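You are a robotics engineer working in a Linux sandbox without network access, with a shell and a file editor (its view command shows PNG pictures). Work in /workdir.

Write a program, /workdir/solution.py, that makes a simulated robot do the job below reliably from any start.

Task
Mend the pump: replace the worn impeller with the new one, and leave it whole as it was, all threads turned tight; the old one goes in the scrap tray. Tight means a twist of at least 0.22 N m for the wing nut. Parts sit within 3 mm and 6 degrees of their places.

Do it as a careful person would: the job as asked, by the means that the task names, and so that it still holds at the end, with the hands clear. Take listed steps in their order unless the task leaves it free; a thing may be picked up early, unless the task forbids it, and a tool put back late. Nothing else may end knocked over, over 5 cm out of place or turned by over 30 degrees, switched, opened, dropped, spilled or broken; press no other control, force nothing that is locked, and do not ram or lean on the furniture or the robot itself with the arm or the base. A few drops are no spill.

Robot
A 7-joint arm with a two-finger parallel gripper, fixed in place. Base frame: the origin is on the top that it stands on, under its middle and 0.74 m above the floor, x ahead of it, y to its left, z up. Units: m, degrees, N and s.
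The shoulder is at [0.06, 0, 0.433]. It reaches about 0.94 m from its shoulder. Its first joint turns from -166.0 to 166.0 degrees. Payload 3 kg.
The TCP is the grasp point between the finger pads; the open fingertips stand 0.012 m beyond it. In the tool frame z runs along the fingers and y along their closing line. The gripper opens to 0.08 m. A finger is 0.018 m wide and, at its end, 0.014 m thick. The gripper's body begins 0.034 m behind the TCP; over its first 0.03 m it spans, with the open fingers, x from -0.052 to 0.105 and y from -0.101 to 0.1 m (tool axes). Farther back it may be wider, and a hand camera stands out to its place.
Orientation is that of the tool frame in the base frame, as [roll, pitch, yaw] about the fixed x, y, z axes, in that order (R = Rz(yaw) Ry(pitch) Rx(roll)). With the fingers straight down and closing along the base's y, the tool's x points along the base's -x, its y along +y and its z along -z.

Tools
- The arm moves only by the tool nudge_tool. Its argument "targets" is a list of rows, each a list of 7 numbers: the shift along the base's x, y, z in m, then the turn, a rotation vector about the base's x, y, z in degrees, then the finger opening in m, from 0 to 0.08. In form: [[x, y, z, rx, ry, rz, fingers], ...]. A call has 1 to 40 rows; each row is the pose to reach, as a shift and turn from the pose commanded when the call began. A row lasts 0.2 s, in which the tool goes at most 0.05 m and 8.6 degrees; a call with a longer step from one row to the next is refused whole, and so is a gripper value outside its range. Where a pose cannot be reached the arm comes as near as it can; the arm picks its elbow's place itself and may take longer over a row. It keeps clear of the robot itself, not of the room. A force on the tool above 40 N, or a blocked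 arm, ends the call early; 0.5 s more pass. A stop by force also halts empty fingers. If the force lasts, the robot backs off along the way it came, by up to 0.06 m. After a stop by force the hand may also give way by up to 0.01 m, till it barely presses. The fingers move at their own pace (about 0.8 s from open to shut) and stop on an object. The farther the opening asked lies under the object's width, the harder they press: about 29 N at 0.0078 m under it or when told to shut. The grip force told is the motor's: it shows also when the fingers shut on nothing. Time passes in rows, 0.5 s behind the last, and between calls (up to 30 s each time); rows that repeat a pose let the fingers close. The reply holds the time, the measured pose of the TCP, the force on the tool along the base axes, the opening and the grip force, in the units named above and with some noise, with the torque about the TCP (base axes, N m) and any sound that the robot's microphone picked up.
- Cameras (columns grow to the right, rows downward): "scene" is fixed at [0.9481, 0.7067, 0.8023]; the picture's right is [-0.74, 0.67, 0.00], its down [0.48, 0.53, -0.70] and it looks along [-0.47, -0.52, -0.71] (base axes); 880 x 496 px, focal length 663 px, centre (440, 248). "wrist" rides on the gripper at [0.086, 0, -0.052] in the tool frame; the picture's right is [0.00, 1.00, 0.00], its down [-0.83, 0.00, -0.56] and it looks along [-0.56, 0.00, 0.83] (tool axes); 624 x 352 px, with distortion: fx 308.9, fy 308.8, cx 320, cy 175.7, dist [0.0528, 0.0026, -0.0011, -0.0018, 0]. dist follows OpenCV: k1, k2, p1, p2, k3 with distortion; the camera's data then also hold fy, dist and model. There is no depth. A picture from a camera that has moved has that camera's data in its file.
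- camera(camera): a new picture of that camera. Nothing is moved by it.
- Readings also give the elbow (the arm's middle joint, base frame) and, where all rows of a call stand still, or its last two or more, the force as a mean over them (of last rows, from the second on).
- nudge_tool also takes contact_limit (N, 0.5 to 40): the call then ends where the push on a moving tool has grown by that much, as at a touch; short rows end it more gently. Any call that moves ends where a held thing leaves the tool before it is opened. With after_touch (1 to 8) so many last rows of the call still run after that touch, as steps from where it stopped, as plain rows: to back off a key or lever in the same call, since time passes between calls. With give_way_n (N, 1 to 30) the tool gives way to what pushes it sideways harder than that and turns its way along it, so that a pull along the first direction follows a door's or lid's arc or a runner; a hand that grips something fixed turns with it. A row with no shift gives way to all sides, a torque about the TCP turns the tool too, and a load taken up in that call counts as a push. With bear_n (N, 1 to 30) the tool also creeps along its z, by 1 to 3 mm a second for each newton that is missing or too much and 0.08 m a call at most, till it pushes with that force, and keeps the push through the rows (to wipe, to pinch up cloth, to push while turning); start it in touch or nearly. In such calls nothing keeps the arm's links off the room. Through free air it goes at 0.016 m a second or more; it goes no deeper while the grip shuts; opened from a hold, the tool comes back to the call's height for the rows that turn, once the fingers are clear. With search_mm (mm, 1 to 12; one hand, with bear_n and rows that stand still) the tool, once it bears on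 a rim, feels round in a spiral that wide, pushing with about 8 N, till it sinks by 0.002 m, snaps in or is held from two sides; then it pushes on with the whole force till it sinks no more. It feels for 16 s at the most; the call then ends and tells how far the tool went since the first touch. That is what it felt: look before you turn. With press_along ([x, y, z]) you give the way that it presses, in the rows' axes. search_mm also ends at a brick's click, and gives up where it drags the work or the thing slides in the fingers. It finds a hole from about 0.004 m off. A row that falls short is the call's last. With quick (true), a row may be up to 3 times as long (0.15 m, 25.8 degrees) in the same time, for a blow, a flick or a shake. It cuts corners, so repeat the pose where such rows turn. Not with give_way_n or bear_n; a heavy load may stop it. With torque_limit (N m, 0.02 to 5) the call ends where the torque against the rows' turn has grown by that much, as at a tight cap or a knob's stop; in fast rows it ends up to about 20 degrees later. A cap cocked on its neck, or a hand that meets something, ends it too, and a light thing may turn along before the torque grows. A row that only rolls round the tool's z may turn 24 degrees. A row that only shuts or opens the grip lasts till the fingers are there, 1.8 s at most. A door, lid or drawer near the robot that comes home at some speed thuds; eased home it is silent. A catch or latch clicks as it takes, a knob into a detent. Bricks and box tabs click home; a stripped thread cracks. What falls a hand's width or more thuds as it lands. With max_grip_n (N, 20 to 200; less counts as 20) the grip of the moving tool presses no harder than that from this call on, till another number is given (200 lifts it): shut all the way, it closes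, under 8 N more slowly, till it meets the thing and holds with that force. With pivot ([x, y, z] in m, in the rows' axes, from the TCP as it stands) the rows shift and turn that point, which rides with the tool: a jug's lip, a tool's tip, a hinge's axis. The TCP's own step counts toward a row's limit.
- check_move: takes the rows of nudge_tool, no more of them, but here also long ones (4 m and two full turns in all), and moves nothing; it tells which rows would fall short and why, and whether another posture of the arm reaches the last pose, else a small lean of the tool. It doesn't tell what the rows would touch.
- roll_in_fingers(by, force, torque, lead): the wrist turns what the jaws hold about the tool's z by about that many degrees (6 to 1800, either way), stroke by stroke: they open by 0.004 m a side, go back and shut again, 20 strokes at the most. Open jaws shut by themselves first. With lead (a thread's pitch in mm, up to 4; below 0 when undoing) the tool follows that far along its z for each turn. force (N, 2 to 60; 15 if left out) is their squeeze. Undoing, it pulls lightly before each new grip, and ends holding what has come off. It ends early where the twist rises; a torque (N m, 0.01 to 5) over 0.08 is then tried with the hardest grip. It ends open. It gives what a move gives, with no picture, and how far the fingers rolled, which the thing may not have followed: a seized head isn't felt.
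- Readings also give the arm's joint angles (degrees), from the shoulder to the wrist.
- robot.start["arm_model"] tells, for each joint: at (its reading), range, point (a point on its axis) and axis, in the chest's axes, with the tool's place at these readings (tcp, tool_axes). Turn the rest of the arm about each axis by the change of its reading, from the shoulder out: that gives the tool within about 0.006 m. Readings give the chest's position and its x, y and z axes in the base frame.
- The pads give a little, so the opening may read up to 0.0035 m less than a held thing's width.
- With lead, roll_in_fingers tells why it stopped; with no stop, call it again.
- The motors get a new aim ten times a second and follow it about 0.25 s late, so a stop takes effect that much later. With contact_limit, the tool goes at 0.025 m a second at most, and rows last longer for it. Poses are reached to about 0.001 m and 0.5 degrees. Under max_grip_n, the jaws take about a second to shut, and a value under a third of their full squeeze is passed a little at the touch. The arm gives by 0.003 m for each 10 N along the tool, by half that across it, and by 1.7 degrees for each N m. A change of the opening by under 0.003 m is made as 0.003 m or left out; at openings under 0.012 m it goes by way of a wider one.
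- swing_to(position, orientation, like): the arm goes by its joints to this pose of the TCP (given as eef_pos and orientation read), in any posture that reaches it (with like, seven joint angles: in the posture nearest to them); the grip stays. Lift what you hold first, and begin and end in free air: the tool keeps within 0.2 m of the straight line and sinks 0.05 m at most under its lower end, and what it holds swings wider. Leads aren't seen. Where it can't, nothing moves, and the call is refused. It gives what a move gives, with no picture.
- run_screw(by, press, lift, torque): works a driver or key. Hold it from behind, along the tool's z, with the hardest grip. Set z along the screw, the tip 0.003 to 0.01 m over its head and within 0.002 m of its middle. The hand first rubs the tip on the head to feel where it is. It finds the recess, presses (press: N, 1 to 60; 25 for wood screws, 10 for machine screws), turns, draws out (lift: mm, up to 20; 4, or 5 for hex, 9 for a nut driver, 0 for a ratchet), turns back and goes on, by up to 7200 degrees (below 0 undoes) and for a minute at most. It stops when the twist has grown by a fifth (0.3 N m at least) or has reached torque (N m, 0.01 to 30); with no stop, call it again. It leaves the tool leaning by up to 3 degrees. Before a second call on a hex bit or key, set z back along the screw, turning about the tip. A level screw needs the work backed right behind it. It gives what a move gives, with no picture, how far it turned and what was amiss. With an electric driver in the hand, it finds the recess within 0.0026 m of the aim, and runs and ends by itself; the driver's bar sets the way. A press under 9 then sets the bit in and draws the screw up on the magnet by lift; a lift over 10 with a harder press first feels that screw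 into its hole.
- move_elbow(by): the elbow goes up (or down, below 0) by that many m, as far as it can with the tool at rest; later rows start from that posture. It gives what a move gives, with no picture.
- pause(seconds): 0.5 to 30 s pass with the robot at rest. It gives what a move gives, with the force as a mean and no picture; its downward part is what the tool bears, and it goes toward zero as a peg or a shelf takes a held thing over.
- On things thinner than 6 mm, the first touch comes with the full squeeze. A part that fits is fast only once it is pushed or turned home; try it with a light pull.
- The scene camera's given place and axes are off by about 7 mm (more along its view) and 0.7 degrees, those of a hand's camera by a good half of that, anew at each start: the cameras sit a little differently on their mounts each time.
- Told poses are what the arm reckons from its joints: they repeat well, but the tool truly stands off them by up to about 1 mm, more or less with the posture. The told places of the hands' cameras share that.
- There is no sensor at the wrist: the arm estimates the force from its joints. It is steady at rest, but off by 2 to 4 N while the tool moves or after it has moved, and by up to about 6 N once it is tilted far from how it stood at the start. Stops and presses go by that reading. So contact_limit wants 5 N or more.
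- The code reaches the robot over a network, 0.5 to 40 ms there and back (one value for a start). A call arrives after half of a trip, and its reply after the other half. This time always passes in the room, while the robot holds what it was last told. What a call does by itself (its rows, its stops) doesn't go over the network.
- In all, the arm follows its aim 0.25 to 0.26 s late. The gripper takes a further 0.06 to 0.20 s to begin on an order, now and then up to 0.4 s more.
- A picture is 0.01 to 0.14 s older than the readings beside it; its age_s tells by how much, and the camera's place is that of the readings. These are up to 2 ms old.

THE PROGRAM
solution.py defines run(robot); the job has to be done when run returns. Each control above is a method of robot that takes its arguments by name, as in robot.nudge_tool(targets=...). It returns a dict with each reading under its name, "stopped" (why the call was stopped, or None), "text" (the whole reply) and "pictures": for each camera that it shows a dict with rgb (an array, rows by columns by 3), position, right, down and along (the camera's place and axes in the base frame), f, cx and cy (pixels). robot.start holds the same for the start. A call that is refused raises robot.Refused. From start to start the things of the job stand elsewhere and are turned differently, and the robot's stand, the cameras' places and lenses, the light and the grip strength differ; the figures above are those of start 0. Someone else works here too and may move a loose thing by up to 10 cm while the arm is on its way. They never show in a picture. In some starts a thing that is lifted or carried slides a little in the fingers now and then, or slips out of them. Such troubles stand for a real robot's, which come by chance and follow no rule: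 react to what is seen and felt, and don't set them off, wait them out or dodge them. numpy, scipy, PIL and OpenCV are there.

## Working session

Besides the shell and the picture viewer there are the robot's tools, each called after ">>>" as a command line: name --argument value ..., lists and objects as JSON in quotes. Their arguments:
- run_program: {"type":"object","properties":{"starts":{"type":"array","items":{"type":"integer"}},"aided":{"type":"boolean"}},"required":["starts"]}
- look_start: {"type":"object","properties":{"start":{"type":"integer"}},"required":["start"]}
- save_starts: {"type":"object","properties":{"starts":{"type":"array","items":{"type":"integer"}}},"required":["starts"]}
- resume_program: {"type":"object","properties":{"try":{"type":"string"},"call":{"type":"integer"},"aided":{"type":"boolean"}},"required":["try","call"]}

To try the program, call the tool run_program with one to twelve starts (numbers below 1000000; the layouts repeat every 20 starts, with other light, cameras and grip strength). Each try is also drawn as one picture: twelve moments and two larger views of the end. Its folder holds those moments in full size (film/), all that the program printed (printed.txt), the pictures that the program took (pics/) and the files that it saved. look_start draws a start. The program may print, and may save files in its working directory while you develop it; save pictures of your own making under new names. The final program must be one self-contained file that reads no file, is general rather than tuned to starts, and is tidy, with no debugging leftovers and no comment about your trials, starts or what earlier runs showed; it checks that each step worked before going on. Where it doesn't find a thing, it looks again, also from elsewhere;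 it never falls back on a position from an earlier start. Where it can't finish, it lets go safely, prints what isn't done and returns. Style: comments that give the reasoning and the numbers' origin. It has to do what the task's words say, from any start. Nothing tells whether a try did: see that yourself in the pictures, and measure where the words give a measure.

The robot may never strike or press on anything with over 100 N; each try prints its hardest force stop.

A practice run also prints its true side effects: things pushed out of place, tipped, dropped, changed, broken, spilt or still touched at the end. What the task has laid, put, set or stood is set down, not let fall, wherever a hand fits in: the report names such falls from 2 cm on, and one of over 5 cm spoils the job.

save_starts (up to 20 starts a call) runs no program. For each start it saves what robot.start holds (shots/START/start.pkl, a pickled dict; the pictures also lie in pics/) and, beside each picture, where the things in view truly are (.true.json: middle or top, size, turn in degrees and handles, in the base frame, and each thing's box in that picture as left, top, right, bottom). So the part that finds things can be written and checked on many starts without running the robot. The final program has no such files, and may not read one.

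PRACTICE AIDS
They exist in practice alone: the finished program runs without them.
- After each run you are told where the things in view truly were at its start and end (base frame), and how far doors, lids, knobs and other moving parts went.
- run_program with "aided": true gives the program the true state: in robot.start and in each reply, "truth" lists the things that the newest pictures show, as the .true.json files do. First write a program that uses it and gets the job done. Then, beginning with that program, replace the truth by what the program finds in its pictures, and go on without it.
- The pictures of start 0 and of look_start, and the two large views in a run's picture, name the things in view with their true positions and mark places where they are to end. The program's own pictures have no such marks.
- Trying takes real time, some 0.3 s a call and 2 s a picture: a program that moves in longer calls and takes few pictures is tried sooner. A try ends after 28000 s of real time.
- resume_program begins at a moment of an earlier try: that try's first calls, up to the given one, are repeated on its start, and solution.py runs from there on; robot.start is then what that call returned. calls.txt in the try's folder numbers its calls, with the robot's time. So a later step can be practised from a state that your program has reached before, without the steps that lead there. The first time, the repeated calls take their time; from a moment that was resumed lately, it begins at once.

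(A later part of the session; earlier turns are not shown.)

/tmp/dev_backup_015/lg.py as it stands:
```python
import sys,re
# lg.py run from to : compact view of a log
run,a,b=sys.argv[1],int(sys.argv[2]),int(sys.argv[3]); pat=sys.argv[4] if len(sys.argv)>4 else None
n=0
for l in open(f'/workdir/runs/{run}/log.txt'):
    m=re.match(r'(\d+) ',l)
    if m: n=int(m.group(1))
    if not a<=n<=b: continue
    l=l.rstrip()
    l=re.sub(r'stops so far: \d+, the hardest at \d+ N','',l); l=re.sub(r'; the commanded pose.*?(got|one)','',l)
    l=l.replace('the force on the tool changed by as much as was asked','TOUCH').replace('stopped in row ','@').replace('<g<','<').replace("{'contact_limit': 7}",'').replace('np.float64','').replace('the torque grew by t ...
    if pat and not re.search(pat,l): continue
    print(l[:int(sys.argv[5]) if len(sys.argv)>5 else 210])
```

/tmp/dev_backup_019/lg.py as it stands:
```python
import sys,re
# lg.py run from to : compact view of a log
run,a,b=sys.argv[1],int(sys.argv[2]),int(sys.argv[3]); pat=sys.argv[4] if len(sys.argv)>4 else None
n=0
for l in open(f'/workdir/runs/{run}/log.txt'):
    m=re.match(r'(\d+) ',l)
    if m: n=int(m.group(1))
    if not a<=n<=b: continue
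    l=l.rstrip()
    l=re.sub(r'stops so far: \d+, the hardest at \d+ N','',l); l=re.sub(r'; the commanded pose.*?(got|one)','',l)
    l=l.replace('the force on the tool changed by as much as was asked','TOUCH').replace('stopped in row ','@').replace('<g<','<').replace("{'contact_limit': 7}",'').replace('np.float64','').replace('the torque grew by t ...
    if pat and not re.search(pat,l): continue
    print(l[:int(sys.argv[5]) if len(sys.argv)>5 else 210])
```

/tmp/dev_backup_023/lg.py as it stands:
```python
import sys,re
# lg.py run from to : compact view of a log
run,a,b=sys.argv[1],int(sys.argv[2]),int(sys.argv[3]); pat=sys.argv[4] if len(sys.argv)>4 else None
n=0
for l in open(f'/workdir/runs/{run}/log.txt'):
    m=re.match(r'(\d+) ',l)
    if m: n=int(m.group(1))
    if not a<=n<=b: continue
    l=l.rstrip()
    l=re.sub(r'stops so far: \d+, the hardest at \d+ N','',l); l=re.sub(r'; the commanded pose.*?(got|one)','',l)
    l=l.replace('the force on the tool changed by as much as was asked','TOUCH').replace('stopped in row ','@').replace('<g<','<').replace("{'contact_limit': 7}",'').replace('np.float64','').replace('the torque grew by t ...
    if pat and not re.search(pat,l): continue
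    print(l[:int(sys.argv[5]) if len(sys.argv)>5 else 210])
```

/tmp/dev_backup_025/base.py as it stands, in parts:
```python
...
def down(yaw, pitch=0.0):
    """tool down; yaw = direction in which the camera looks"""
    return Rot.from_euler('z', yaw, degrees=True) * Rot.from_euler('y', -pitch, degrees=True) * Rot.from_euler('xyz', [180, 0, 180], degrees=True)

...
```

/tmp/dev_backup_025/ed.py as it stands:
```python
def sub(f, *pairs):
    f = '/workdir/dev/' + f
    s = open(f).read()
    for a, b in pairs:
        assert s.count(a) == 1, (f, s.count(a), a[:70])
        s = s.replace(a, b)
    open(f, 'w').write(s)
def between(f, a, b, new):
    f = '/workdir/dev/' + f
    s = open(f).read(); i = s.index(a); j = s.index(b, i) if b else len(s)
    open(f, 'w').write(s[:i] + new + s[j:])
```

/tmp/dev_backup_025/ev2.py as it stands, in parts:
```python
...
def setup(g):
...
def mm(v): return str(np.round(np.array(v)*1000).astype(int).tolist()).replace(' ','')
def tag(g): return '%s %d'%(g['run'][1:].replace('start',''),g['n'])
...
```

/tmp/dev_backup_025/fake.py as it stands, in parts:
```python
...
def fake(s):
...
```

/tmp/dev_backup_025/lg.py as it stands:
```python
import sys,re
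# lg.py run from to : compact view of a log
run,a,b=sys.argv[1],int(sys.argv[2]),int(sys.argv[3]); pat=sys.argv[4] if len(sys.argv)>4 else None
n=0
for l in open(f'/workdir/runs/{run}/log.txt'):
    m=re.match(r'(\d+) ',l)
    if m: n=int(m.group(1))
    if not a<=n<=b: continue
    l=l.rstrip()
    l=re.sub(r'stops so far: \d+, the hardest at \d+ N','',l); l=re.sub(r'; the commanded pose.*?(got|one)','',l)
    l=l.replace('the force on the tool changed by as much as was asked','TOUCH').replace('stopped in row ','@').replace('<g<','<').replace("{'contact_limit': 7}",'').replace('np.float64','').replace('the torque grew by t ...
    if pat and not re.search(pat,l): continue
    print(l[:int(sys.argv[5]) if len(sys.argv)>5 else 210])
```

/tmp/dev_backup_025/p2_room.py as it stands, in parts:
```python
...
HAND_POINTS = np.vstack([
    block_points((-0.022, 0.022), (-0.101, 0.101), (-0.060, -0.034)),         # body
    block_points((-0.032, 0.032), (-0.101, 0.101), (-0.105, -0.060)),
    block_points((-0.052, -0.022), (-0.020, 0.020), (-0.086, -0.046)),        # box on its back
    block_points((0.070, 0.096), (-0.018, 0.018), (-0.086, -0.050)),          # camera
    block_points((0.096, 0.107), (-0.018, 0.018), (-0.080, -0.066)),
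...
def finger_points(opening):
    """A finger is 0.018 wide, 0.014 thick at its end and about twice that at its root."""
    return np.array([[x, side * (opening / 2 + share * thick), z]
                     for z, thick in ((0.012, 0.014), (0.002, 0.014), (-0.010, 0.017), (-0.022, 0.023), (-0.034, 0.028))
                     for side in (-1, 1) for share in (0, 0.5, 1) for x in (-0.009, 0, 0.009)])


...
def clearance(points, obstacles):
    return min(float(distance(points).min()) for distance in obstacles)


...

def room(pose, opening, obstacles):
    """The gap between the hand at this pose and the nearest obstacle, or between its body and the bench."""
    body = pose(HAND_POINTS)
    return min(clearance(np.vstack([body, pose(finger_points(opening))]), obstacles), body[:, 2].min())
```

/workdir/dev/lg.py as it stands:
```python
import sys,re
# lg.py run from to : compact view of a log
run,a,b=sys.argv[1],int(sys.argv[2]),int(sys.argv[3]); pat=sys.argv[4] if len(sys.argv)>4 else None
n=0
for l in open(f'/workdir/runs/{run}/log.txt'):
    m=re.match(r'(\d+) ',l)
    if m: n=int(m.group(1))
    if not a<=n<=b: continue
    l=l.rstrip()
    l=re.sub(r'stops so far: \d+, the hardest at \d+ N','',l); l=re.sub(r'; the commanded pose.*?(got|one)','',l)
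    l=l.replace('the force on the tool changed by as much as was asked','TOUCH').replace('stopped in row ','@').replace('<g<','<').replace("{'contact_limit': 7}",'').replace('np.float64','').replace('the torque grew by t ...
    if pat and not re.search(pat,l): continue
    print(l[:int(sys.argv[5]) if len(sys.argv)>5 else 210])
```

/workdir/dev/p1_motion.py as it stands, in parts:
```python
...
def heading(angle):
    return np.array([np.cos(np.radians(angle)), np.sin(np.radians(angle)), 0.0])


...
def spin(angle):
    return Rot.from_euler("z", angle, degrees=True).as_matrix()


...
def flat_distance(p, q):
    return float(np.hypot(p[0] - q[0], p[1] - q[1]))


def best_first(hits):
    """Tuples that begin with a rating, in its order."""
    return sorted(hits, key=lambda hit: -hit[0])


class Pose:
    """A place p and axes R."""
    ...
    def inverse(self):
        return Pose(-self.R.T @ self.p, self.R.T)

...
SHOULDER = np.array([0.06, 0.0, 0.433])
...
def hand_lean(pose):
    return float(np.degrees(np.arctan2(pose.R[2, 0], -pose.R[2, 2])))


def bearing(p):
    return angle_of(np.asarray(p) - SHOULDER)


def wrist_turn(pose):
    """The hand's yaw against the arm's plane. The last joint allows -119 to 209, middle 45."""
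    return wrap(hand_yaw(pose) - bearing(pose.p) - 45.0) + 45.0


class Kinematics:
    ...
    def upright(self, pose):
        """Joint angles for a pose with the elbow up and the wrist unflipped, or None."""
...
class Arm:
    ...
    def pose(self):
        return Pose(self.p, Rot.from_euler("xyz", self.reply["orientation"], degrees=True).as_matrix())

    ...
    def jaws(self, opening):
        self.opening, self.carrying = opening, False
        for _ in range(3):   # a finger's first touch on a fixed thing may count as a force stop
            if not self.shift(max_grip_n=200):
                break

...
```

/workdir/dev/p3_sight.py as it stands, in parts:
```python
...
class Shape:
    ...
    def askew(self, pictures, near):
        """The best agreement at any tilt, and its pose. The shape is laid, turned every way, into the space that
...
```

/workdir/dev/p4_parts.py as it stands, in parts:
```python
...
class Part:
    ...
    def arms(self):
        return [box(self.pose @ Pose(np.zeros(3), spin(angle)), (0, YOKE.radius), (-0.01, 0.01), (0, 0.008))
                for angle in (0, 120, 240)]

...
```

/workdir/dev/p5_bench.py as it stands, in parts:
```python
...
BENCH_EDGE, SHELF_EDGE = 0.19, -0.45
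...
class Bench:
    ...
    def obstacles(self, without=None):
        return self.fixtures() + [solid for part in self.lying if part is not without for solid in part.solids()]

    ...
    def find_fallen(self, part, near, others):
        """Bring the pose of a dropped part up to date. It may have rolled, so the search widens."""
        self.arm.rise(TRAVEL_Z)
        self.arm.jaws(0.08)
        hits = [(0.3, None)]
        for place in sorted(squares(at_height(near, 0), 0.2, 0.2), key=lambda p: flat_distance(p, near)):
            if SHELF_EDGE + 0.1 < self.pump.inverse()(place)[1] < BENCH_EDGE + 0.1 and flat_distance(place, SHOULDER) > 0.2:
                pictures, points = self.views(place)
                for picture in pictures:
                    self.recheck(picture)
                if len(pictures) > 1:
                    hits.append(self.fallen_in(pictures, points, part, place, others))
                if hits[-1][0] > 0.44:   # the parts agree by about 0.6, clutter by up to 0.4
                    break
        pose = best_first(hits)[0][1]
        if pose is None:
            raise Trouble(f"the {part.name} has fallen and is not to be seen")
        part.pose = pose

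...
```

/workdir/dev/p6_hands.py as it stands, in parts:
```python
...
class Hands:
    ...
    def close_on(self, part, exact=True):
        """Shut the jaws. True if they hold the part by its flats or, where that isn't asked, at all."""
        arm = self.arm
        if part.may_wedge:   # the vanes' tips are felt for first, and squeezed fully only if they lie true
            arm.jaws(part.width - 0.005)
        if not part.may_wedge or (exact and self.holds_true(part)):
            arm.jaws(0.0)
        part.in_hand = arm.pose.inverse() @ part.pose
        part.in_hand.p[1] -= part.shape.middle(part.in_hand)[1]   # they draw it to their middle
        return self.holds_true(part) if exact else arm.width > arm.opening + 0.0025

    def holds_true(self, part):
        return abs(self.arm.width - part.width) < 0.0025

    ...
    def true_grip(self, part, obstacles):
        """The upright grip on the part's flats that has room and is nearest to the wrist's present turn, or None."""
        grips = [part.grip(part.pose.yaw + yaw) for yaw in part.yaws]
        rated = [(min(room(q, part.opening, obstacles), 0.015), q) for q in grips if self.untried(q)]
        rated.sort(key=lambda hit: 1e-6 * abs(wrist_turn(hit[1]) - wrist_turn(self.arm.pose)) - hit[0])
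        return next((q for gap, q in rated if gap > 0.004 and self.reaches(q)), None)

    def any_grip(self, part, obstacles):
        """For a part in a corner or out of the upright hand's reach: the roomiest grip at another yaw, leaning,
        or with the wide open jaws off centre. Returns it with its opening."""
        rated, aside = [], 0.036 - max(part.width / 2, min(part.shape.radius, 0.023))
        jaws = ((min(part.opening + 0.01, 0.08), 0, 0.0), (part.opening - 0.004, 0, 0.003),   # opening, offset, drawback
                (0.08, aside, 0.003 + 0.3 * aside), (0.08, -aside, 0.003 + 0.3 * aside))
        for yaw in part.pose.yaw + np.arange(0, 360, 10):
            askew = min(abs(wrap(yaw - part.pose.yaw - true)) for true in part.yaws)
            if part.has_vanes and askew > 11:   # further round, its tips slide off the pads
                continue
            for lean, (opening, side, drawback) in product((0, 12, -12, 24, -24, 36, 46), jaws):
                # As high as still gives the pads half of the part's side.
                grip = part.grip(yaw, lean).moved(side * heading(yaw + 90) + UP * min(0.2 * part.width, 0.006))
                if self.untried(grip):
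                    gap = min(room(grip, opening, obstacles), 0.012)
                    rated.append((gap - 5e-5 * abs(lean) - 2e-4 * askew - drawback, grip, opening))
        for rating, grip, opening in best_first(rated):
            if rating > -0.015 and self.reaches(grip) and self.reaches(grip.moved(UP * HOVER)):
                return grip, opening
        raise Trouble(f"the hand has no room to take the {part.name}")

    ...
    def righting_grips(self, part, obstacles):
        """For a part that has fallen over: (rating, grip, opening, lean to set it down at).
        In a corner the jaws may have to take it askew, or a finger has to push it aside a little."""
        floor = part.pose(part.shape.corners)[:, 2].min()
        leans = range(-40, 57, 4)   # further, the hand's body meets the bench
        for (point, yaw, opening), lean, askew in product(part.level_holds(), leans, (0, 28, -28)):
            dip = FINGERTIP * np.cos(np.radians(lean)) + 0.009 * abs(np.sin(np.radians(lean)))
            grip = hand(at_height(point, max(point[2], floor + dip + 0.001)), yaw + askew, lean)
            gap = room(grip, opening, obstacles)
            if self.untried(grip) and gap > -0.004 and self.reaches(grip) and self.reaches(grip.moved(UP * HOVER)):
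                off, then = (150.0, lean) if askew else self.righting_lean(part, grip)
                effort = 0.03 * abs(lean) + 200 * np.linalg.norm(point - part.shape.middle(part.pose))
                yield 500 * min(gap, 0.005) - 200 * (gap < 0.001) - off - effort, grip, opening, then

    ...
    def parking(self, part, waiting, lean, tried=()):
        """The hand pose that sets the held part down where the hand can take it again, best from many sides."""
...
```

>>> run_program --starts '[0,1,2,3,4,5,6,7,8,9,12,17]' --aided true

```text
start 0: the program ran to its end; ended at 1772 s after 981 calls; force stops 0; side effects: none; picture: runs/027_start0/film.png
truly, at the start (base frame, m): new impeller middle [0.493, 0.064, 0.01], turned -174.0 degrees; impeller cup middle [0.48, 0.17, 0.076], turned 180.0 degrees; clamp yoke middle [0.48, 0.156, 0.105], turned 180.0 degrees; wing nut middle [0.48, 0.114, 0.109], turned 180.0 degrees; wing nut middle [0.529, 0.198, 0.109], turned 180.0 degrees; wing nut middle [0.432, 0.198, 0.109], turned 180.0 degrees; pump scrap top [0.81, 0.15, 0.004], turned 180.0 degrees
truly, at the end (base frame, m): new impeller middle [0.493, 0.064, 0.01], turned -174.0 degrees; impeller cup middle [0.681, 0.22, 0.016], turned 125.0 degrees; clamp yoke middle [0.672, 0.091, 0.012], turned -125.0 degrees; wing nut middle [0.746, 0.25, 0.009], turned -78.0 degrees; wing nut middle [0.741, 0.02, 0.009], turned -51.0 degrees; wing nut middle [0.786, 0.055, 0.009], turned -123.0 degrees; worn impeller middle [0.885, 0.174, 0.026], turned -105.0 degrees; pump scrap top [0.834, 0.16, 0.004], turned -179.0 degrees; scrap tray middle [0.834, 0.16, 0.015], turned -179.0 degrees
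Stopped: the worn impeller has fallen and can't be taken up. Not done: put the worn impeller in the scrap tray; fit the new impeller; fit the cup; fit the yoke; tighten the first wing nut; tighten the second wing nut; tighten the third wing nut.

start 1: the program ran to its end; ended at 1092 s after 697 calls; force stops 0; side effects: impeller new on the floor; picture: runs/027_start1/film.png
truly, at the start (base frame, m): new impeller middle [0.244, 0.119, 0.01], turned 36.0 degrees; impeller cup middle [0.48, 0.07, 0.076], turned 180.0 degrees; clamp yoke middle [0.48, 0.056, 0.105], turned 180.0 degrees; wing nut middle [0.48, 0.014, 0.109], turned -180.0 degrees; wing nut middle [0.528, 0.098, 0.109], turned -180.0 degrees; wing nut middle [0.432, 0.098, 0.109], turned -180.0 degrees; pump scrap top [0.81, 0.05, 0.004], turned 180.0 degrees; pump leaflet middle [0.611, -0.294, 0.133], turned 178.0 degrees; wire spool middle [0.418, -0.477, 0.323], turned -125.0 degrees
truly, at the end (base frame, m): impeller cup middle [0.681, 0.125, 0.016], turned 132.0 degrees; clamp yoke middle [0.666, -0.064, 0.012], turned 158.0 degrees; wing nut middle [0.696, 0.05, 0.009], turned -34.0 degrees; wing nut middle [0.771, -0.086, 0.009], turned -74.0 degrees; worn impeller middle [0.818, 0.049, 0.025], turned 122.0 degrees; pump scrap top [0.816, 0.05, 0.004], turned -180.0 degrees; scrap tray middle [0.816, 0.05, 0.015], turned -180.0 degrees; pump leaflet middle [0.611, -0.294, 0.133], turned 178.0 degrees
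Stopped: the new impeller has fallen and is not to be seen. Not done: fit the new impeller; fit the cup; fit the yoke; tighten the first wing nut; tighten the second wing nut; tighten the third wing nut.

start 2: the program ran to its end; ended at 1435 s after 976 calls; force stops 0; side effects: none; picture: runs/027_start2/film.png
truly, at the start (base frame, m): new impeller middle [0.283, 0.202, 0.01], turned -150.0 degrees; impeller cup middle [0.48, 0.07, 0.076], turned 180.0 degrees; clamp yoke middle [0.48, 0.056, 0.105], turned 180.0 degrees; wing nut middle [0.48, 0.014, 0.109], turned 180.0 degrees; wing nut middle [0.529, 0.098, 0.109], turned 180.0 degrees; wing nut middle [0.432, 0.098, 0.109], turned 180.0 degrees; pump scrap top [0.81, 0.05, 0.004], turned 180.0 degrees
truly, at the end (base frame, m): impeller cup middle [0.48, 0.07, 0.076], turned 175.0 degrees; clamp yoke middle [0.469, 0.077, 0.104], turned 60.0 degrees; wing nut middle [0.48, 0.014, 0.109], turned 169.0 degrees; wing nut middle [0.529, 0.098, 0.109], turned 22.0 degrees; wing nut middle [0.432, 0.098, 0.109], turned 145.0 degrees; worn impeller middle [0.814, 0.049, 0.014], turned 153.0 degrees; pump scrap top [0.81, 0.05, 0.004], turned 180.0 degrees; pump leaflet middle [0.485, -0.239, 0.133], turned 173.0 degrees; scrap tray middle [0.81, 0.05, 0.015], turned 180.0 degrees
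The pump is mended.

start 3: the program ran to its end; ended at 1664 s after 1076 calls; force stops 0; side effects: none; picture: runs/027_start3/film.png
truly, at the start (base frame, m): new impeller middle [0.484, -0.076, 0.01], turned -50.0 degrees; impeller cup middle [0.43, 0.12, 0.076], turned 180.0 degrees; clamp yoke middle [0.43, 0.106, 0.105], turned 180.0 degrees; wing nut middle [0.43, 0.064, 0.109], turned -180.0 degrees; wing nut middle [0.478, 0.148, 0.109], turned -180.0 degrees; wing nut middle [0.382, 0.148, 0.109], turned -180.0 degrees; pump scrap top [0.76, 0.1, 0.004], turned 180.0 degrees; pump leaflet middle [0.471, -0.241, 0.133], turned 178.0 degrees; wire spool middle [0.368, -0.427, 0.323], turned -125.0 degrees; penetrating oil can middle [0.57, -0.44, 0.381], turned 0.0 degrees; lid middle [0.57, -0.44, 0.453], turned 0.0 degrees
truly, at the end (base frame, m): impeller cup middle [0.43, 0.12, 0.076], turned 180.0 degrees; clamp yoke middle [0.443, 0.127, 0.104], turned -60.0 degrees; wing nut middle [0.43, 0.064, 0.109], turned -169.0 degrees; wing nut middle [0.478, 0.148, 0.109], turned 36.0 degrees; wing nut middle [0.382, 0.148, 0.109], turned 163.0 degrees; worn impeller middle [0.759, 0.101, 0.025], turned -172.0 degrees; pump scrap top [0.761, 0.1, 0.004], turned 180.0 degrees; pump leaflet middle [0.471, -0.241, 0.133], turned 178.0 degrees; scrap tray middle [0.761, 0.1, 0.015], turned 180.0 degrees
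The pump is mended.

start 4: the program ran to its end; ended at 1651 s after 1069 calls; force stops 0; side effects: none; picture: runs/027_start4/film.png
truly, at the start (base frame, m): new impeller middle [0.319, 0.151, 0.01], turned 9.0 degrees; impeller cup middle [0.48, 0.12, 0.076], turned 180.0 degrees; clamp yoke middle [0.48, 0.106, 0.105], turned 180.0 degrees; wing nut middle [0.48, 0.064, 0.109], turned 180.0 degrees; wing nut middle [0.529, 0.148, 0.109], turned 180.0 degrees; wing nut middle [0.432, 0.148, 0.109], turned 180.0 degrees; pump scrap top [0.81, 0.1, 0.004], turned 180.0 degrees; pump leaflet middle [0.403, -0.16, 0.133], turned -176.0 degrees
truly, at the end (base frame, m): impeller cup middle [0.481, 0.12, 0.076], turned 180.0 degrees; clamp yoke middle [0.493, 0.127, 0.104], turned -60.0 degrees; wing nut middle [0.48, 0.064, 0.109], turned -178.0 degrees; wing nut middle [0.529, 0.148, 0.109], turned -18.0 degrees; wing nut middle [0.432, 0.148, 0.109], turned 155.0 degrees; worn impeller middle [0.801, 0.104, 0.014], turned 33.0 degrees; pump scrap top [0.803, 0.103, 0.004], turned -179.0 degrees; pump leaflet middle [0.403, -0.16, 0.133], turned -176.0 degrees; scrap tray middle [0.803, 0.103, 0.015], turned -179.0 degrees
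The pump is mended.

start 5: the program ran to its end; ended at 768 s after 531 calls; force stops 0; side effects: none; picture: runs/027_start5/film.png
truly, at the start (base frame, m): new impeller middle [0.277, 0.025, 0.01], turned 138.0 degrees; impeller cup middle [0.48, 0.07, 0.076], turned 180.0 degrees; clamp yoke middle [0.48, 0.056, 0.105], turned 180.0 degrees; wing nut middle [0.48, 0.014, 0.109], turned 180.0 degrees; wing nut middle [0.529, 0.098, 0.109], turned 180.0 degrees; wing nut middle [0.432, 0.098, 0.109], turned 180.0 degrees; pump scrap top [0.81, 0.05, 0.004], turned 180.0 degrees
truly, at the end (base frame, m): new impeller middle [0.222, 0.042, 0.01], turned 138.0 degrees; impeller cup middle [0.68, 0.116, 0.016], turned 176.0 degrees; clamp yoke middle [0.666, -0.058, 0.012], turned 161.0 degrees; wing nut middle [0.78, -0.049, 0.009], turned 93.0 degrees; wing nut middle [0.555, -0.08, 0.009], turned 72.0 degrees; wing nut middle [0.5, -0.09, 0.009], turned -65.0 degrees; worn impeller middle [0.815, 0.051, 0.014], turned 153.0 degrees; pump scrap top [0.811, 0.05, 0.004], turned 180.0 degrees; scrap tray middle [0.811, 0.05, 0.015], turned 180.0 degrees
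truly, parts that move: swaging press lever turns from 0 (shut) to 100 (open) degrees: -0 at the start, -0 to -0 on the way, -0 at the end
Stopped: the new impeller has fallen and is not to be seen. Not done: fit the new impeller; fit the cup; fit the yoke; tighten the first wing nut; tighten the second wing nut; tighten the third wing nut.

start 6: the program ran to its end; ended at 1408 s after 932 calls; force stops 0; side effects: none; picture: runs/027_start6/film.png
truly, at the start (base frame, m): new impeller middle [0.34, 0.243, 0.01], turned 87.0 degrees; impeller cup middle [0.29, 0.389, 0.076], turned -135.0 degrees; clamp yoke middle [0.3, 0.379, 0.105], turned -135.0 degrees; wing nut middle [0.33, 0.349, 0.109], turned -135.0 degrees; wing nut middle [0.304, 0.443, 0.109], turned -135.0 degrees; wing nut middle [0.236, 0.374, 0.109], turned -135.0 degrees; pump scrap top [0.537, 0.608, 0.004], turned -135.0 degrees
truly, at the end (base frame, m): impeller cup middle [0.29, 0.389, 0.076], turned -135.0 degrees; clamp yoke middle [0.3, 0.379, 0.104], turned -136.0 degrees; wing nut middle [0.33, 0.349, 0.109], turned -176.0 degrees; wing nut middle [0.304, 0.443, 0.109], turned 23.0 degrees; wing nut middle [0.236, 0.374, 0.109], turned -161.0 degrees; worn impeller middle [0.552, 0.599, 0.014], turned -70.0 degrees; pump scrap top [0.538, 0.609, 0.004], turned -135.0 degrees; pump leaflet middle [0.534, 0.176, 0.133], turned -125.0 degrees; scrap tray middle [0.538, 0.609, 0.015], turned -135.0 degrees
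The pump is mended.

start 7: the program ran to its end; ended at 952 s after 591 calls; force stops 0; side effects: pump scrap was pushed out of place; picture: runs/027_start7/film.png
truly, at the start (base frame, m): new impeller middle [0.182, 0.474, 0.01], turned -173.0 degrees; impeller cup middle [0.29, 0.389, 0.076], turned -135.0 degrees; clamp yoke middle [0.3, 0.379, 0.105], turned -135.0 degrees; wing nut middle [0.329, 0.349, 0.109], turned -135.0 degrees; wing nut middle [0.304, 0.443, 0.109], turned -135.0 degrees; wing nut middle [0.236, 0.374, 0.109], turned -135.0 degrees; pump scrap top [0.537, 0.608, 0.004], turned -135.0 degrees; pump leaflet middle [0.517, 0.187, 0.133], turned -132.0 degrees; wire spool middle [0.633, -0.042, 0.323], turned -80.0 degrees; penetrating oil can middle [0.785, 0.092, 0.381], turned 45.0 degrees; lid middle [0.785, 0.092, 0.453], turned 45.0 degrees
truly, at the end (base frame, m): new impeller middle [0.182, 0.474, 0.01], turned -173.0 degrees; impeller cup middle [0.409, 0.532, 0.016], turned -162.0 degrees; clamp yoke middle [0.492, 0.438, 0.012], turned 166.0 degrees; wing nut middle [0.367, 0.594, 0.009], turned -5.0 degrees; wing nut middle [0.579, 0.509, 0.009], turned -53.0 degrees; wing nut middle [0.417, 0.629, 0.009], turned -23.0 degrees; worn impeller middle [0.302, 0.558, 0.027], turned -24.0 degrees; pump scrap top [0.284, 0.585, 0.013], turned -113.0 degrees; scrap tray middle [0.283, 0.586, 0.023], turned -113.0 degrees
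Stopped: the scrap tray is not to be seen. Not done: put the worn impeller in the scrap tray; fit the new impeller; fit the cup; fit the yoke; tighten the first wing nut; tighten the second wing nut; tighten the third wing nut.

start 8: the program ran to its end; ended at 1566 s after 1071 calls; force stops 0; side effects: impeller worn was dropped, not set down; picture: runs/027_start8/film.png
truly, at the start (base frame, m): new impeller middle [0.267, 0.219, 0.01], turned 6.0 degrees; impeller cup middle [0.48, 0.17, 0.076], turned 180.0 degrees; clamp yoke middle [0.48, 0.156, 0.105], turned 180.0 degrees; wing nut middle [0.48, 0.114, 0.109], turned -180.0 degrees; wing nut middle [0.528, 0.198, 0.109], turned -180.0 degrees; wing nut middle [0.432, 0.198, 0.109], turned -180.0 degrees; pump scrap top [0.81, 0.15, 0.004], turned 180.0 degrees; pump leaflet middle [0.517, -0.121, 0.133], turned 165.0 degrees; wire spool middle [0.418, -0.377, 0.323], turned -125.0 degrees; penetrating oil can middle [0.62, -0.39, 0.381], turned 0.0 degrees; wire spool middle [0.34, -0.377, 0.323], turned 139.0 degrees; wire spool middle [0.26, -0.377, 0.323], turned 117.0 degrees
truly, at the end (base frame, m): impeller cup middle [0.481, 0.17, 0.076], turned -179.0 degrees; clamp yoke middle [0.468, 0.177, 0.104], turned 60.0 degrees; wing nut middle [0.48, 0.114, 0.109], turned 141.0 degrees; wing nut middle [0.528, 0.198, 0.109], turned 27.0 degrees; wing nut middle [0.432, 0.198, 0.109], turned 158.0 degrees; worn impeller middle [0.811, 0.149, 0.014], turned -138.0 degrees; pump scrap top [0.81, 0.15, 0.004], turned -180.0 degrees; pump leaflet middle [0.517, -0.121, 0.133], turned 166.0 degrees; scrap tray middle [0.81, 0.15, 0.015], turned -180.0 degrees
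The pump is mended.

start 9: the program ran to its end; ended at 778 s after 538 calls; force stops 0; side effects: impeller worn on the floor; impeller worn was dropped, not set down; picture: runs/027_start9/film.png
truly, at the start (base frame, m): new impeller middle [0.348, 0.395, 0.01], turned 94.0 degrees; impeller cup middle [0.219, 0.46, 0.076], turned -135.0 degrees; clamp yoke middle [0.229, 0.45, 0.105], turned -135.0 degrees; wing nut middle [0.259, 0.42, 0.109], turned -135.0 degrees; wing nut middle [0.234, 0.514, 0.109], turned -135.0 degrees; wing nut middle [0.165, 0.445, 0.109], turned -135.0 degrees; pump scrap top [0.467, 0.679, 0.004], turned -135.0 degrees
truly, at the end (base frame, m): new impeller middle [0.348, 0.395, 0.01], turned 94.0 degrees; impeller cup middle [0.34, 0.602, 0.016], turned -144.0 degrees; clamp yoke middle [0.434, 0.5, 0.012], turned -155.0 degrees; wing nut middle [0.283, 0.645, 0.009], turned 4.0 degrees; wing nut middle [0.538, 0.552, 0.009], turned -63.0 degrees; wing nut middle [0.329, 0.676, 0.009], turned 1.0 degrees; worn impeller middle [-0.61, 0.105, -0.719], turned 79.0 degrees; pump scrap top [0.467, 0.679, 0.004], turned -135.0 degrees; scrap tray middle [0.467, 0.679, 0.015], turned -135.0 degrees
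truly, parts that move: swaging press lever turns from 0 (shut) to 100 (open) degrees: -0 at the start, -0 to -0 on the way, -0 at the end
Stopped: the worn impeller has fallen and is not to be seen. Not done: put the worn impeller in the scrap tray; fit the new impeller; fit the cup; fit the yoke; tighten the first wing nut; tighten the second wing nut; tighten the third wing nut.

start 12: the program ran to its end; ended at 1619 s after 1065 calls; force stops 0; side effects: impeller worn was dropped, not set down; picture: runs/027_start12/film.png
truly, at the start (base frame, m): new impeller middle [0.265, -0.348, 0.01], turned -117.0 degrees; impeller cup middle [0.389, -0.29, 0.076], turned 135.0 degrees; clamp yoke middle [0.379, -0.3, 0.105], turned 135.0 degrees; wing nut middle [0.349, -0.33, 0.109], turned 135.0 degrees; wing nut middle [0.443, -0.304, 0.109], turned 135.0 degrees; wing nut middle [0.374, -0.236, 0.109], turned 135.0 degrees; pump scrap top [0.608, -0.537, 0.004], turned 135.0 degrees; wire spool middle [-0.042, -0.633, 0.323], turned -170.0 degrees; penetrating oil can middle [0.092, -0.785, 0.381], turned -45.0 degrees; pump leaflet middle [0.264, -0.568, 0.133], turned 131.0 degrees
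truly, at the end (base frame, m): impeller cup middle [0.389, -0.29, 0.076], turned 135.0 degrees; clamp yoke middle [0.379, -0.301, 0.104], turned 135.0 degrees; wing nut middle [0.349, -0.33, 0.109], turned 83.0 degrees; wing nut middle [0.443, -0.304, 0.109], turned -73.0 degrees; wing nut middle [0.374, -0.236, 0.109], turned 90.0 degrees; worn impeller middle [0.608, -0.54, 0.014], turned 47.0 degrees; pump scrap top [0.609, -0.539, 0.004], turned 135.0 degrees; pump leaflet middle [0.264, -0.568, 0.133], turned 131.0 degrees; scrap tray middle [0.609, -0.539, 0.015], turned 135.0 degrees
The pump is mended.

start 17: the program ran to its end; ended at 887 s after 545 calls; force stops 0; side effects: none; picture: runs/027_start17/film.png
truly, at the start (base frame, m): new impeller middle [0.356, 0.092, 0.01], turned -113.0 degrees; impeller cup middle [0.361, 0.318, 0.076], turned -135.0 degrees; clamp yoke middle [0.371, 0.308, 0.105], turned -135.0 degrees; wing nut middle [0.4, 0.279, 0.109], turned -135.0 degrees; wing nut middle [0.375, 0.372, 0.109], turned -135.0 degrees; wing nut middle [0.306, 0.304, 0.109], turned -135.0 degrees; pump scrap top [0.608, 0.538, 0.004], turned -135.0 degrees; wire spool middle [0.648, -0.168, 0.323], turned -176.0 degrees; wire spool middle [0.591, -0.224, 0.323], turned 162.0 degrees; wire spool middle [0.537, -0.279, 0.323], turned -157.0 degrees; pump leaflet middle [0.669, 0.167, 0.133], turned -140.0 degrees; penetrating oil can middle [0.856, 0.021, 0.381], turned 45.0 degrees; lid middle [0.856, 0.021, 0.453], turned 45.0 degrees
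truly, at the end (base frame, m): new impeller middle [0.356, 0.092, 0.01], turned -113.0 degrees; impeller cup middle [0.361, 0.318, 0.076], turned -135.0 degrees; clamp yoke middle [0.518, 0.24, 0.012], turned 33.0 degrees; wing nut middle [0.41, 0.509, 0.009], turned -13.0 degrees; wing nut middle [0.466, 0.524, 0.009], turned -16.0 degrees; wing nut middle [0.505, 0.57, 0.009], turned -31.0 degrees; pump scrap top [0.608, 0.538, 0.004], turned -135.0 degrees; pump leaflet middle [0.669, 0.167, 0.133], turned -140.0 degrees; scrap tray middle [0.608, 0.538, 0.015], turned -135.0 degrees; penetrating oil can middle [0.856, 0.021, 0.381], turned 45.0 degrees
Stopped: there is no room for the yoke on the bench. Not done: take off the yoke; take off the cup; put the worn impeller in the scrap tray; fit the new impeller; fit the cup; fit the yoke; tighten the first wing nut; tighten the second wing nut; tighten the third wing nut.
```

```bash
cd /workdir; for s in 0 5 7 8 12 17; do echo "== $s"; awk '/^[0-9]+ /{n=$1} /   >> (INJ|SLIP|find_again|grab|worn slide|locate..\x27scrap)/{print n, $0}' runs/027_start$s/log.txt | sed 's/   >> //; s/ impeller//' | cut -c1-90 | head -24; done
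```

```text
== 0
32 locate ('scrap tray', '[818.3, 154.5, 0.0] y0.1')
36 locate ('scrap tray', '[813.0, 148.1, 0.0] y-0.0')
394 INJECTED worn at [642.0, 169.0, 176.0]
394 SLIPPED
475 find_again ('worn', '[833.9, 159.3, 24.4] y-86.0', 88, False)
482 grab ('worn', -28)
483 SLIPPED
501 find_again ('worn', '[870.2, 168.1, 18.5] y-126.1', 42, False)
508 grab ('worn', None)
527 find_again ('worn', '[871.2, 167.8, 18.5] y-77.8', 41, False)
534 grab ('worn', None)
553 find_again ('worn', '[873.0, 167.4, 19.2] y-79.2', 44, False)
560 grab ('worn', None)
579 find_again ('worn', '[873.8, 168.4, 19.1] y-76.3', 42, False)
586 grab ('worn', None)
605 find_again ('worn', '[874.7, 169.4, 18.0] y-74.5', 39, False)
612 grab ('worn', None)
631 find_again ('worn', '[875.2, 170.1, 17.8] y-73.3', 38, False)
638 grab ('worn', None)
657 find_again ('worn', '[877.1, 169.8, 19.0] y-67.3', 48, False)
664 grab ('worn', None)
684 find_again ('worn', '[877.6, 171.5, 19.3] y-15.7', 48, False)
691 grab ('worn', None)
710 find_again ('worn', '[878.6, 173.5, 19.1] y-62.2', 48, False)
== 5
31 locate ('scrap tray', '[837.7, 39.5, 0.0] y1.5')
35 locate ('scrap tray', '[813.0, 48.4, 0.0] y0.1')
394 locate ('scrap tray', '[811.8, 49.0, 0.0] y0.1')
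405 worn slide 0.77 [814.4, 50.3, 4.5] y-26.3 [814.4, 51.1, 4.5] y-26.3
414 SLIPPED
== 7
32 locate ('scrap tray', '[540.3, 620.6, 0.0] y46.7')
36 locate ('scrap tray', '[541.2, 607.9, 0.0] y44.9')
360 INJECTED yoke at [495.0, 444.0, 251.0]
360 SLIPPED
376 find_again ('yoke', '[328.8, 286.9, 30.2] y117.7', 166, False)
381 grab ('yoke', 2)
408 find_again ('yoke', '[415.7, 528.5, 23.5] y82.3', 180, False)
413 grab ('yoke', 80)
441 find_again ('yoke', '[508.3, 426.7, 0.0] y19.6', 0, True)
496 INJECTED worn at [518.0, 582.0, 190.0]
496 SLIPPED
513 find_again ('worn', '[537.8, 566.1, 3.4] y37.3', 2, False)
518 grab ('worn', 0.0)
== 8
31 locate ('scrap tray', '[805.3, 151.3, 0.0] y-0.1')
35 locate ('scrap tray', '[813.0, 148.7, 0.0] y-0.2')
360 INJECTED yoke at [671.0, 50.0, 250.0]
360 SLIPPED
407 find_again ('yoke', '[464.3, -22.0, 32.7] y150.4', 59, False)
412 grab ('yoke', -4)
440 find_again ('yoke', '[669.8, 48.0, 0.0] y22.8', 0, True)
496 locate ('scrap tray', '[812.2, 149.5, 0.0] y-0.2')
498 INJECTED worn at [813.0, 154.0, 190.0]
498 SLIPPED
515 find_again ('worn', '[825.1, 157.7, 4.4] y160.5', 2, False)
521 grab ('worn', 12.0)
525 locate ('scrap tray', '[812.2, 149.5, 0.0] y-0.1')
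536 worn slide 0.76 [813.3, 149.6, 7.8] y-79.1 [811.4, 149.2, 7.8] y-79.1
546 INJECTED new at [498.0, 296.0, 160.0]
546 SLIPPED
563 find_again ('new', '[407.2, 299.6, 0.0] y48.1', 0, True)
== 12
33 locate ('scrap tray', '[612.4, -542.2, -0.0] y136.6')
37 locate ('scrap tray', '[608.5, -541.5, -0.0] y135.0')
354 INJECTED yoke at [423.0, -371.0, 160.0]
354 SLIPPED
371 find_again ('yoke', '[374.2, -424.2, 11.3] y65.3', 16, False)
378 grab ('yoke', 12.000000000000002)
405 find_again ('yoke', '[452.7, -487.8, 0.0] y109.1', 0, True)
461 locate ('scrap tray', '[608.8, -540.0, -0.0] y135.0')
463 INJECTED worn at [610.0, -541.0, 190.0]
463 SLIPPED
480 find_again ('worn', '[595.5, -525.3, 4.9] y44.5', 2, False)
485 grab ('worn', 0.0)
489 locate ('scrap tray', '[609.2, -540.6, -0.0] y135.2')
500 worn slide 0.77 [606.6, -538.1, 4.9] y-14.6 [606.0, -538.7, 4.9] y-14.6
614 SLIPPED
632 find_again ('first wing nut', '[598.7, -409.1, 7.5] y-122.8', 86, False)
637 grab ('first wing nut', 0)
664 find_again ('first wing nut', '[660.9, -427.2, 9.9] y-174.5', 97, False)
670 grab ('first wing nut', -34)
697 find_again ('first wing nut', '[619.0, -404.4, 0.0] y56.0', 0, True)
== 17
33 locate ('scrap tray', '[610.4, 542.6, -0.0] y45.3')
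37 locate ('scrap tray', '[611.0, 538.0, -0.0] y44.6')
360 INJECTED yoke at [580.0, 368.0, 250.0]
360 SLIPPED
422 find_again ('yoke', '[401.7, 223.4, 25.0] y-92.5', 170, False)
429 grab ('yoke', None)
447 find_again ('yoke', '[401.4, 223.6, 25.5] y148.3', 170, False)
454 grab ('yoke', None)
472 find_again ('yoke', '[401.2, 224.1, 25.0] y28.5', 171, False)
479 grab ('yoke', None)
497 find_again ('yoke', '[401.0, 223.4, 25.2] y28.4', 170, False)
503 grab ('yoke', 16)
530 find_again ('yoke', '[520.9, 363.8, 23.5] y3.5', 180, False)
535 grab ('yoke', -70)
```

```bash
cd /workdir; python dev/lg.py 027_start5 405 420 '' 200; echo; python dev/lg.py 027_start0 476 484 '' 200; echo; python dev/lg.py 027_start0 502 508 '' 200;  python dev/lg.py 027_start0 528 534 '' 200; echo; python dev/lg.py 027_start7 514 521 '' 200
```

```text
405 PIC look_into_tray<scrap worn impelle(815, 51, 14) y153.0 t0 pump scrap(811, 50, 4) y180.0 tNone scrap tray(811, 50, 15) y180.0 t0
   >> worn slide 0.77 [814.4, 50.3, 4.5] y-26.3 [814.4, 51.1, 4.5] y-26.3
406 588s _slippy<jaws<take<pick_up [779.3, 48.3, 190.4] y3.8 l0 F [0, 0, -2] T 0.13 w79.8 j [83, -8, 49, 4]
407 591s _slippy<travel<go<watch [277.5, 25.9, 159.5] y51.1 l24 F [2, 0, -1] T -0.2 w79.8 j [173, -30, 30, -11]
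408 593s _slippy<travel<go<watch [277.8, 25.3, 72.7] y50.9 l24 F [2, 1, 0] T 0.01 w79.8 j [162, -64, 21, 17]
409 PIC watch<take<pick_up
   >> watch ('new impeller', True, '[276.5, 25.0, 0.0] y18.1')
410 594s _slippy<jaws<take<pick_up [277.8, 25.2, 72.7] y50.9 l24 F [2, 1, 0] T 0.01 w69.9 j [162, -64, 21, 17]
411 598s _slippy<feel_to<take<pick_up [276.8, 25.5, 22.9] y48.4 l24 F [2, 0, 0] T -0.02 w69.9 j [155, -73, 17, 28] 
412 599s _slippy<jaws<close_on<take [276.8, 25.5, 22.9] y47.8 l24 F [2, 1, -1] T -0.04 w44.9 j [155, -72, 17, 28]
   >> close_on ('new impeller', True, '[276.5, 25.0, 0.0] y18.1', [-8.8, 0.0, 21.2])
413 601s _slippy<rise<travel<go [276.4, 25.3, 160.8] y47.9 l24 F [0, 1, -3] T -0.1 w44.9 j [173, -26, 31, -11]
414 602s _slippy<travel<go<park [361.8, 40.5, 160.4] y49.5 l24 F [0, 0, 0] T -0.05 w40.3 j [158, -28, 37, -12]  heard: thud @3: the held thing left the tool
   >> SLIPPED
415 603s _slippy<jaws<find_fallen<find_again [361.7, 40.7, 160.2] y49.6 l24 F [0, 0, 0] T -0.04 w80.0 j [158, -28, 37, -12]
416 604s _slippy<rise<travel<go [361.7, 40.4, 213.5] y49.7 l24 F [1, 0, -1] T -0.1 w80.0 j [159, -17, 45, -21]
417 608s _slippy<travel<go<views [374.4, 37.4, 213.6] y-12.4 l25 F [1, 1, -1] T 0.1 w80.0 j [154, 9, 49, 8]
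418 609s _slippy<travel<go<views [374.6, 37.7, 213.9] y-12.3 l25 F [1, 1, -1] T 0.04 w80.0 j [154, 9, 49, 8]
419 PIC views<find_fallen<find_again new impeller(222, 42, 10) y138.0 t0
420 610s _slippy<views<find_fallen<find_again [381.3, 66.6, 214.0] y-12.3 l25 F [1, 0, 0] T -0.13 w80.0 j [153, 10, 49, 11]

476 727s _slippy<jaws<grab<pick_up [824.4, 141.2, 213.8] y172.2 l25 F [1, 2, -1] T 0.05 w36.3 j [88, 0, 20, -157]
477 736s _slippy<travel<go<grab [824.5, 156.8, 160.3] y-53.8 l-21 F [1, -2, -1] T 0.07 w36.3 j [67, 34, 49, 58]
478 736s _slippy<travel<go<grab [844.1, 160.6, 159.8] y-54.0 l-28 F [0, 0, 0] T 0.09 w36.3 j [60, 30, 49, 64]
479 738s _slippy<travel<go<grab [843.6, 160.3, 74.5] y-54.0 l-28 F [0, -2, 1] T 0.1 w36.3 j [50, 32, 47, 68]
480 742s _slippy<feel_to<grab<pick_up [844.4, 160.7, 33.3] y-53.9 l-28 F [2, -1, 0] T 0.03 w36.3 j [38, 23, 49, 75]  @17: TOUCH
481 743s _slippy<feel_to<grab<pick_up [844.2, 161.0, 25.2] y-54.0 l-28 F [0, -1, 0] T 0.03 w36.3 j [33, 22, 50, 76] 
482 744s _slippy<jaws<close_on<grab [844.3, 161.1, 25.3] y-54.0 l-28 F [0, -1, 0] T 0.05 w20.1 j [33, 22, 50, 76]
   >> close_on ('worn impeller', True, '[833.9, 159.3, 24.4] y-86.0', [4.5, -8.8, -1.4])
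   >> grab ('worn impeller', -28)
483 746s _slippy<rise<travel<go [843.3, 160.5, 142.6] y-54.0 l-28 F [1, 0, -1] T 0.07 w0.0 j [60, 22, 47, 68]  @5: the held thing left the tool
   >> SLIPPED
484 746s _slippy<rise<find_fallen<find_again [843.0, 160.3, 159.6] y-53.9 l-28 F [1, 0, 0] T 0.0 w0.0 j [61, 22, 47, 67]

502 781s _slippy<jaws<grab<pick_up [868.7, 123.6, 209.9] y171.4 l8 F [1, -1, -1] T 0.18 w60.1 j [50, -7, 56, -159]
503 788s _slippy<travel<go<grab [863.7, 168.8, 159.8] y-6.3 l-20 F [-1, -2, -1] T 0.1 w60.1 j [63, 26, 35, 9]
504 789s _slippy<travel<go<grab [863.4, 169.4, 76.0] y-6.2 l-20 F [1, -2, -1] T 0.09 w60.1 j [54, 26, 32, 11]
505 792s _slippy<feel_to<grab<pick_up [864.2, 168.9, 44.4] y-6.1 l-20 F [-1, -1, 0] T 0.15 w60.1 j [47, 25, 33, 13]  @13: TOUCH
506 794s _slippy<feel_to<grab<pick_up [864.6, 169.3, 44.3] y-6.1 l-20 F [0, -2, 0] T 0.15 w60.1 j [46, 25, 32, 12]  @3: TOUCH
507 794s _slippy<jaws<grab<pick_up [863.9, 168.6, 44.2] y-6.1 l-20 F [0, -1, 0] T 0.15 w60.1 j [47, 25, 32, 12]
508 795s _slippy<rise<grab<pick_up [863.4, 168.6, 75.5] y-6.0 l-20 F [0, 1, -2] T 0.14 w60.1 j [54, 25, 32, 11]
   >> grab ('worn impeller', None)
528 836s _slippy<jaws<grab<pick_up [852.0, 140.4, 213.4] y171.7 l25 F [0, -1, 0] T 0.26 w60.1 j [79, -17, 25, -147]
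529 837s _slippy<travel<go<grab [865.4, 168.3, 160.5] y172.2 l20 F [0, -1, -2] T 0.2 w60.1 j [63, -15, 34, -149]
530 839s _slippy<travel<go<grab [864.2, 168.9, 76.3] y172.2 l20 F [0, -2, -2] T 0.21 w60.1 j [54, -15, 31, -148]
531 842s _slippy<feel_to<grab<pick_up [865.0, 169.1, 44.2] y172.2 l20 F [-1, 0, 1] T 0.12 w60.1 j [46, -15, 32, -149]  @13: TOUCH
532 843s _slippy<feel_to<grab<pick_up [865.1, 169.0, 44.1] y172.3 l20 F [1, 0, 0] T 0.09 w60.1 j [46, -15, 32, -149]  @3: TOUCH
533 844s _slippy<jaws<grab<pick_up [865.1, 168.9, 44.2] y172.2 l20 F [1, 0, 0] T 0.08 w60.1 j [46, -15, 33, -149]
534 845s _slippy<rise<grab<pick_up [865.0, 168.8, 75.6] y172.3 l20 F [0, -1, -1] T 0.24 w60.1 j [53, -16, 32, -148]
   >> grab ('worn impeller', None)

514 797s _slippy<jaws<grab<pick_up [567.4, 578.1, 209.5] y-148.0 l8 F [-2, -1, -2] T 0.07 w80.0 j [75, -15, 46, -154]
515 802s _slippy<travel<go<grab [549.5, 561.6, 160.6] y67.1 l0 F [-2, -1, -2] T 0.1 w80.0 j [73, 12, 52, -24]
516 803s _slippy<travel<go<grab [550.2, 561.7, 76.4] y67.2 l0 F [-2, 0, -2] T 0.23 w80.0 j [67, 13, 47, -24]
517 807s _slippy<feel_to<grab<pick_up [550.1, 561.4, 26.2] y67.2 l0 F [-1, 0, 0] T 0.19 w80.0 j [60, 13, 46, -24] 
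518 813s _slippy<jaws<close_on<grab [550.1, 561.4, 26.1] y67.2 l0 F [-1, 0, -1] T 0.06 w48.1 j [61, 13, 46, -24]
   >> close_on ('worn impeller', True, '[537.8, 566.1, 3.4] y37.3', [0.5, -0.1, 22.8])
   >> grab ('worn impeller', 0.0)
519 814s _slippy<rise<travel<go [549.6, 561.3, 158.8] y67.3 l0 F [-1, 0, -5] T 0.1 w48.1 j [73, 13, 52, -24]
520 816s _slippy<travel<go<look_into_tray [516.3, 579.8, 189.3] y51.9 l0 F [-2, 0, -4] T 0.09 w48.1 j [76, 15, 53, -7]
521 816s _slippy<travel<go<look_into_tray [516.4, 580.1, 189.4] y52.0 l0 F [-2, 0, -4] T 0.07 w48.1 j [76, 15, 53, -7]
```

```bash
cd /workdir; cat > /tmp/e4.py <<'EOF'
exec(open('/workdir/dev/ed.py').read())
sub('p2_room.py',
('''def room(pose, opening, obstacles):
    """The gap between the hand at this pose and the nearest obstacle, or between its body and the bench."""
    body = pose(HAND_POINTS)
    return min(clearance(np.vstack([body, pose(finger_points(opening))]), obstacles), body[:, 2].min())
''','''def room(pose, opening, obstacles, shut=None):
    """The gap between the hand at this pose and the nearest obstacle, or between its body and the bench.
    With `shut`, the fingers' way to that width counts too: they are not to pinch something else along."""
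    body = pose(HAND_POINTS)
    fingers = [pose(finger_points(width)) for width in (np.linspace(shut, opening, 4) if shut else [opening])]
    return min(clearance(np.vstack([body, *fingers]), obstacles), body[:, 2].min())
'''))
sub('p6_hands.py',
('''        if part.may_wedge:   # the vanes' tips are felt for first, and squeezed fully only if they lie true
            arm.jaws(part.width - 0.005)
        if not part.may_wedge or (exact and self.holds_true(part)):
''','''        if part.may_wedge:   # the vanes' tips are felt for first, and squeezed fully only if they stand true
            arm.jaws(part.width - 0.005)
        if not part.may_wedge or (part.pose.tilt < 8 and self.holds_true(part)):
'''),
("min(room(q, part.opening, obstacles), 0.015), q) for q in grips","min(room(q, part.opening, obstacles, part.width), 0.015), q) for q in grips"),
("gap = min(room(grip, opening, obstacles), 0.012)","gap = min(room(grip, opening, obstacles, part.width), 0.012)"),
("            gap = room(grip, opening, obstacles)\n","            gap = room(grip, opening, obstacles, opening - 0.015)\n"))
sub('p5_bench.py',
('''            if SHELF_EDGE + 0.1 < self.pump.inverse()(place)[1] < BENCH_EDGE + 0.1 and flat_distance(place, SHOULDER) > 0.2:
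''','''            place = place + max(0.24 - flat_distance(place, SHOULDER), 0) * heading(bearing(place))   # off the stand
            if SHELF_EDGE + 0.1 < self.pump.inverse()(place)[1] < BENCH_EDGE + 0.1:
'''))
EOF
python /tmp/e4.py; python dev/mkdrops.py '027_start*' ; cat > /tmp/t19.py <<'EOF'
exec(open('/workdir/dev/ev2.py').read())
j=fake(5); j.new.pose=Pose([0.222,0.042,0],spin(138)); obs=j.bench.obstacles(without=j.new)
try:
    g,op=j.hands.any_grip(j.new,obs); print('near base',hand_lean(g),wrist_turn(g),room(g,op,obs),j.arm.kinematics.upright(g).round())
except Trouble as e: print(e)
for g in [g for g in G if g['run'] in('027_start17','027_start7') and g['kind']=='yoke' and g['true'] and g['true']['tilt']>170]:
    j,b,P,part,pics,pairs,others=setup(g); b.clamped=False
    part.pose=part.shape.askew(pics,g['place'])[1]
    obs=b.obstacles(without=part)+part.arms(); t=time.time()
    grips=best_first(j.hands.righting_grips(part,obs)); print(tag(g),'t%.0f'%part.pose.tilt,len(grips),'%.0fs'%(time.time()-t))
    seen=set()
    for r,grip,op,then in grips:
        key=(round(hand_lean(grip)),then)
        if key in seen: continue
        seen.add(key)
        if len(seen)>6: break
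        part.in_hand=grip.inverse()@part.pose
        try: down=j.hands.parking(part,[j.cup],then); d='%s turn %.0f tilt %.0f'%(mm(P.inverse()(down.p)),wrist_turn(down),(down@part.in_hand).tilt)
        except Trouble as e: d=str(e)
        print('   %.0f'%r,key,mm(part.pose.inverse()(grip.p)),d)
EOF
python /tmp/t19.py
```

```text
279 Counter({('worn', False): 139, ('worn', True): 74, ('yoke', True): 25, ('new', False): 23, ('new', True): 8, ('yoke', False): 7, ('nut', True): 3})
near base 36.0 -26.53445508054014 0.029649948622038978 [ -7.  39.  10. 161.   9.  16.   5.]
27_17 518 t180 1043 10s
   -72 (52, -70) [-28,-48,3] [55,-135,82] turn 195 tilt 58
   -74 (48, -72) [-28,-48,3] [55,-135,84] turn 195 tilt 60
   -77 (-36, 80) [56,0,3] [190,-120,87] turn 75 tilt 64
   -78 (44, -72) [-28,-48,3] [55,-135,87] turn 195 tilt 64
   -80 (40, -74) [56,0,3] [55,-135,88] turn 195 tilt 66
   -81 (-32, 80) [56,0,3] [190,-120,89] turn 75 tilt 68
27_7 364 t170 110 7s
   -108 (0, 6) [-28,48,4] [180,-55,22] turn 90 tilt 171
   -108 (0, -6) [-28,48,4] [205,-90,22] turn 30 tilt 171
   -108 (-4, 2) [-28,48,4] [180,-55,22] turn 90 tilt 171
   -108 (4, -2) [-28,48,4] [205,-90,22] turn 30 tilt 171
   -108 (8, 2) [-28,48,4] [205,-90,22] turn 30 tilt 171
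   -109 (12, 6) [-28,48,4] [205,-90,22] turn 30 tilt 171
27_7 396 t179 1145 11s
   -77 (-36, 80) [56,0,4] [180,-80,87] turn 75 tilt 65
   -80 (40, -74) [56,0,4] there is no room for the yoke on the bench
   -81 (-32, 80) [56,0,4] [180,-80,89] turn 75 tilt 69
   -83 (36, -74) [56,0,4] there is no room for the yoke on the bench
   -100 (0, 0) [56,0,4] [180,-55,19] turn 90 tilt 179
   -100 (-4, -4) [56,0,4] [180,-55,19] turn 90 tilt 179
```

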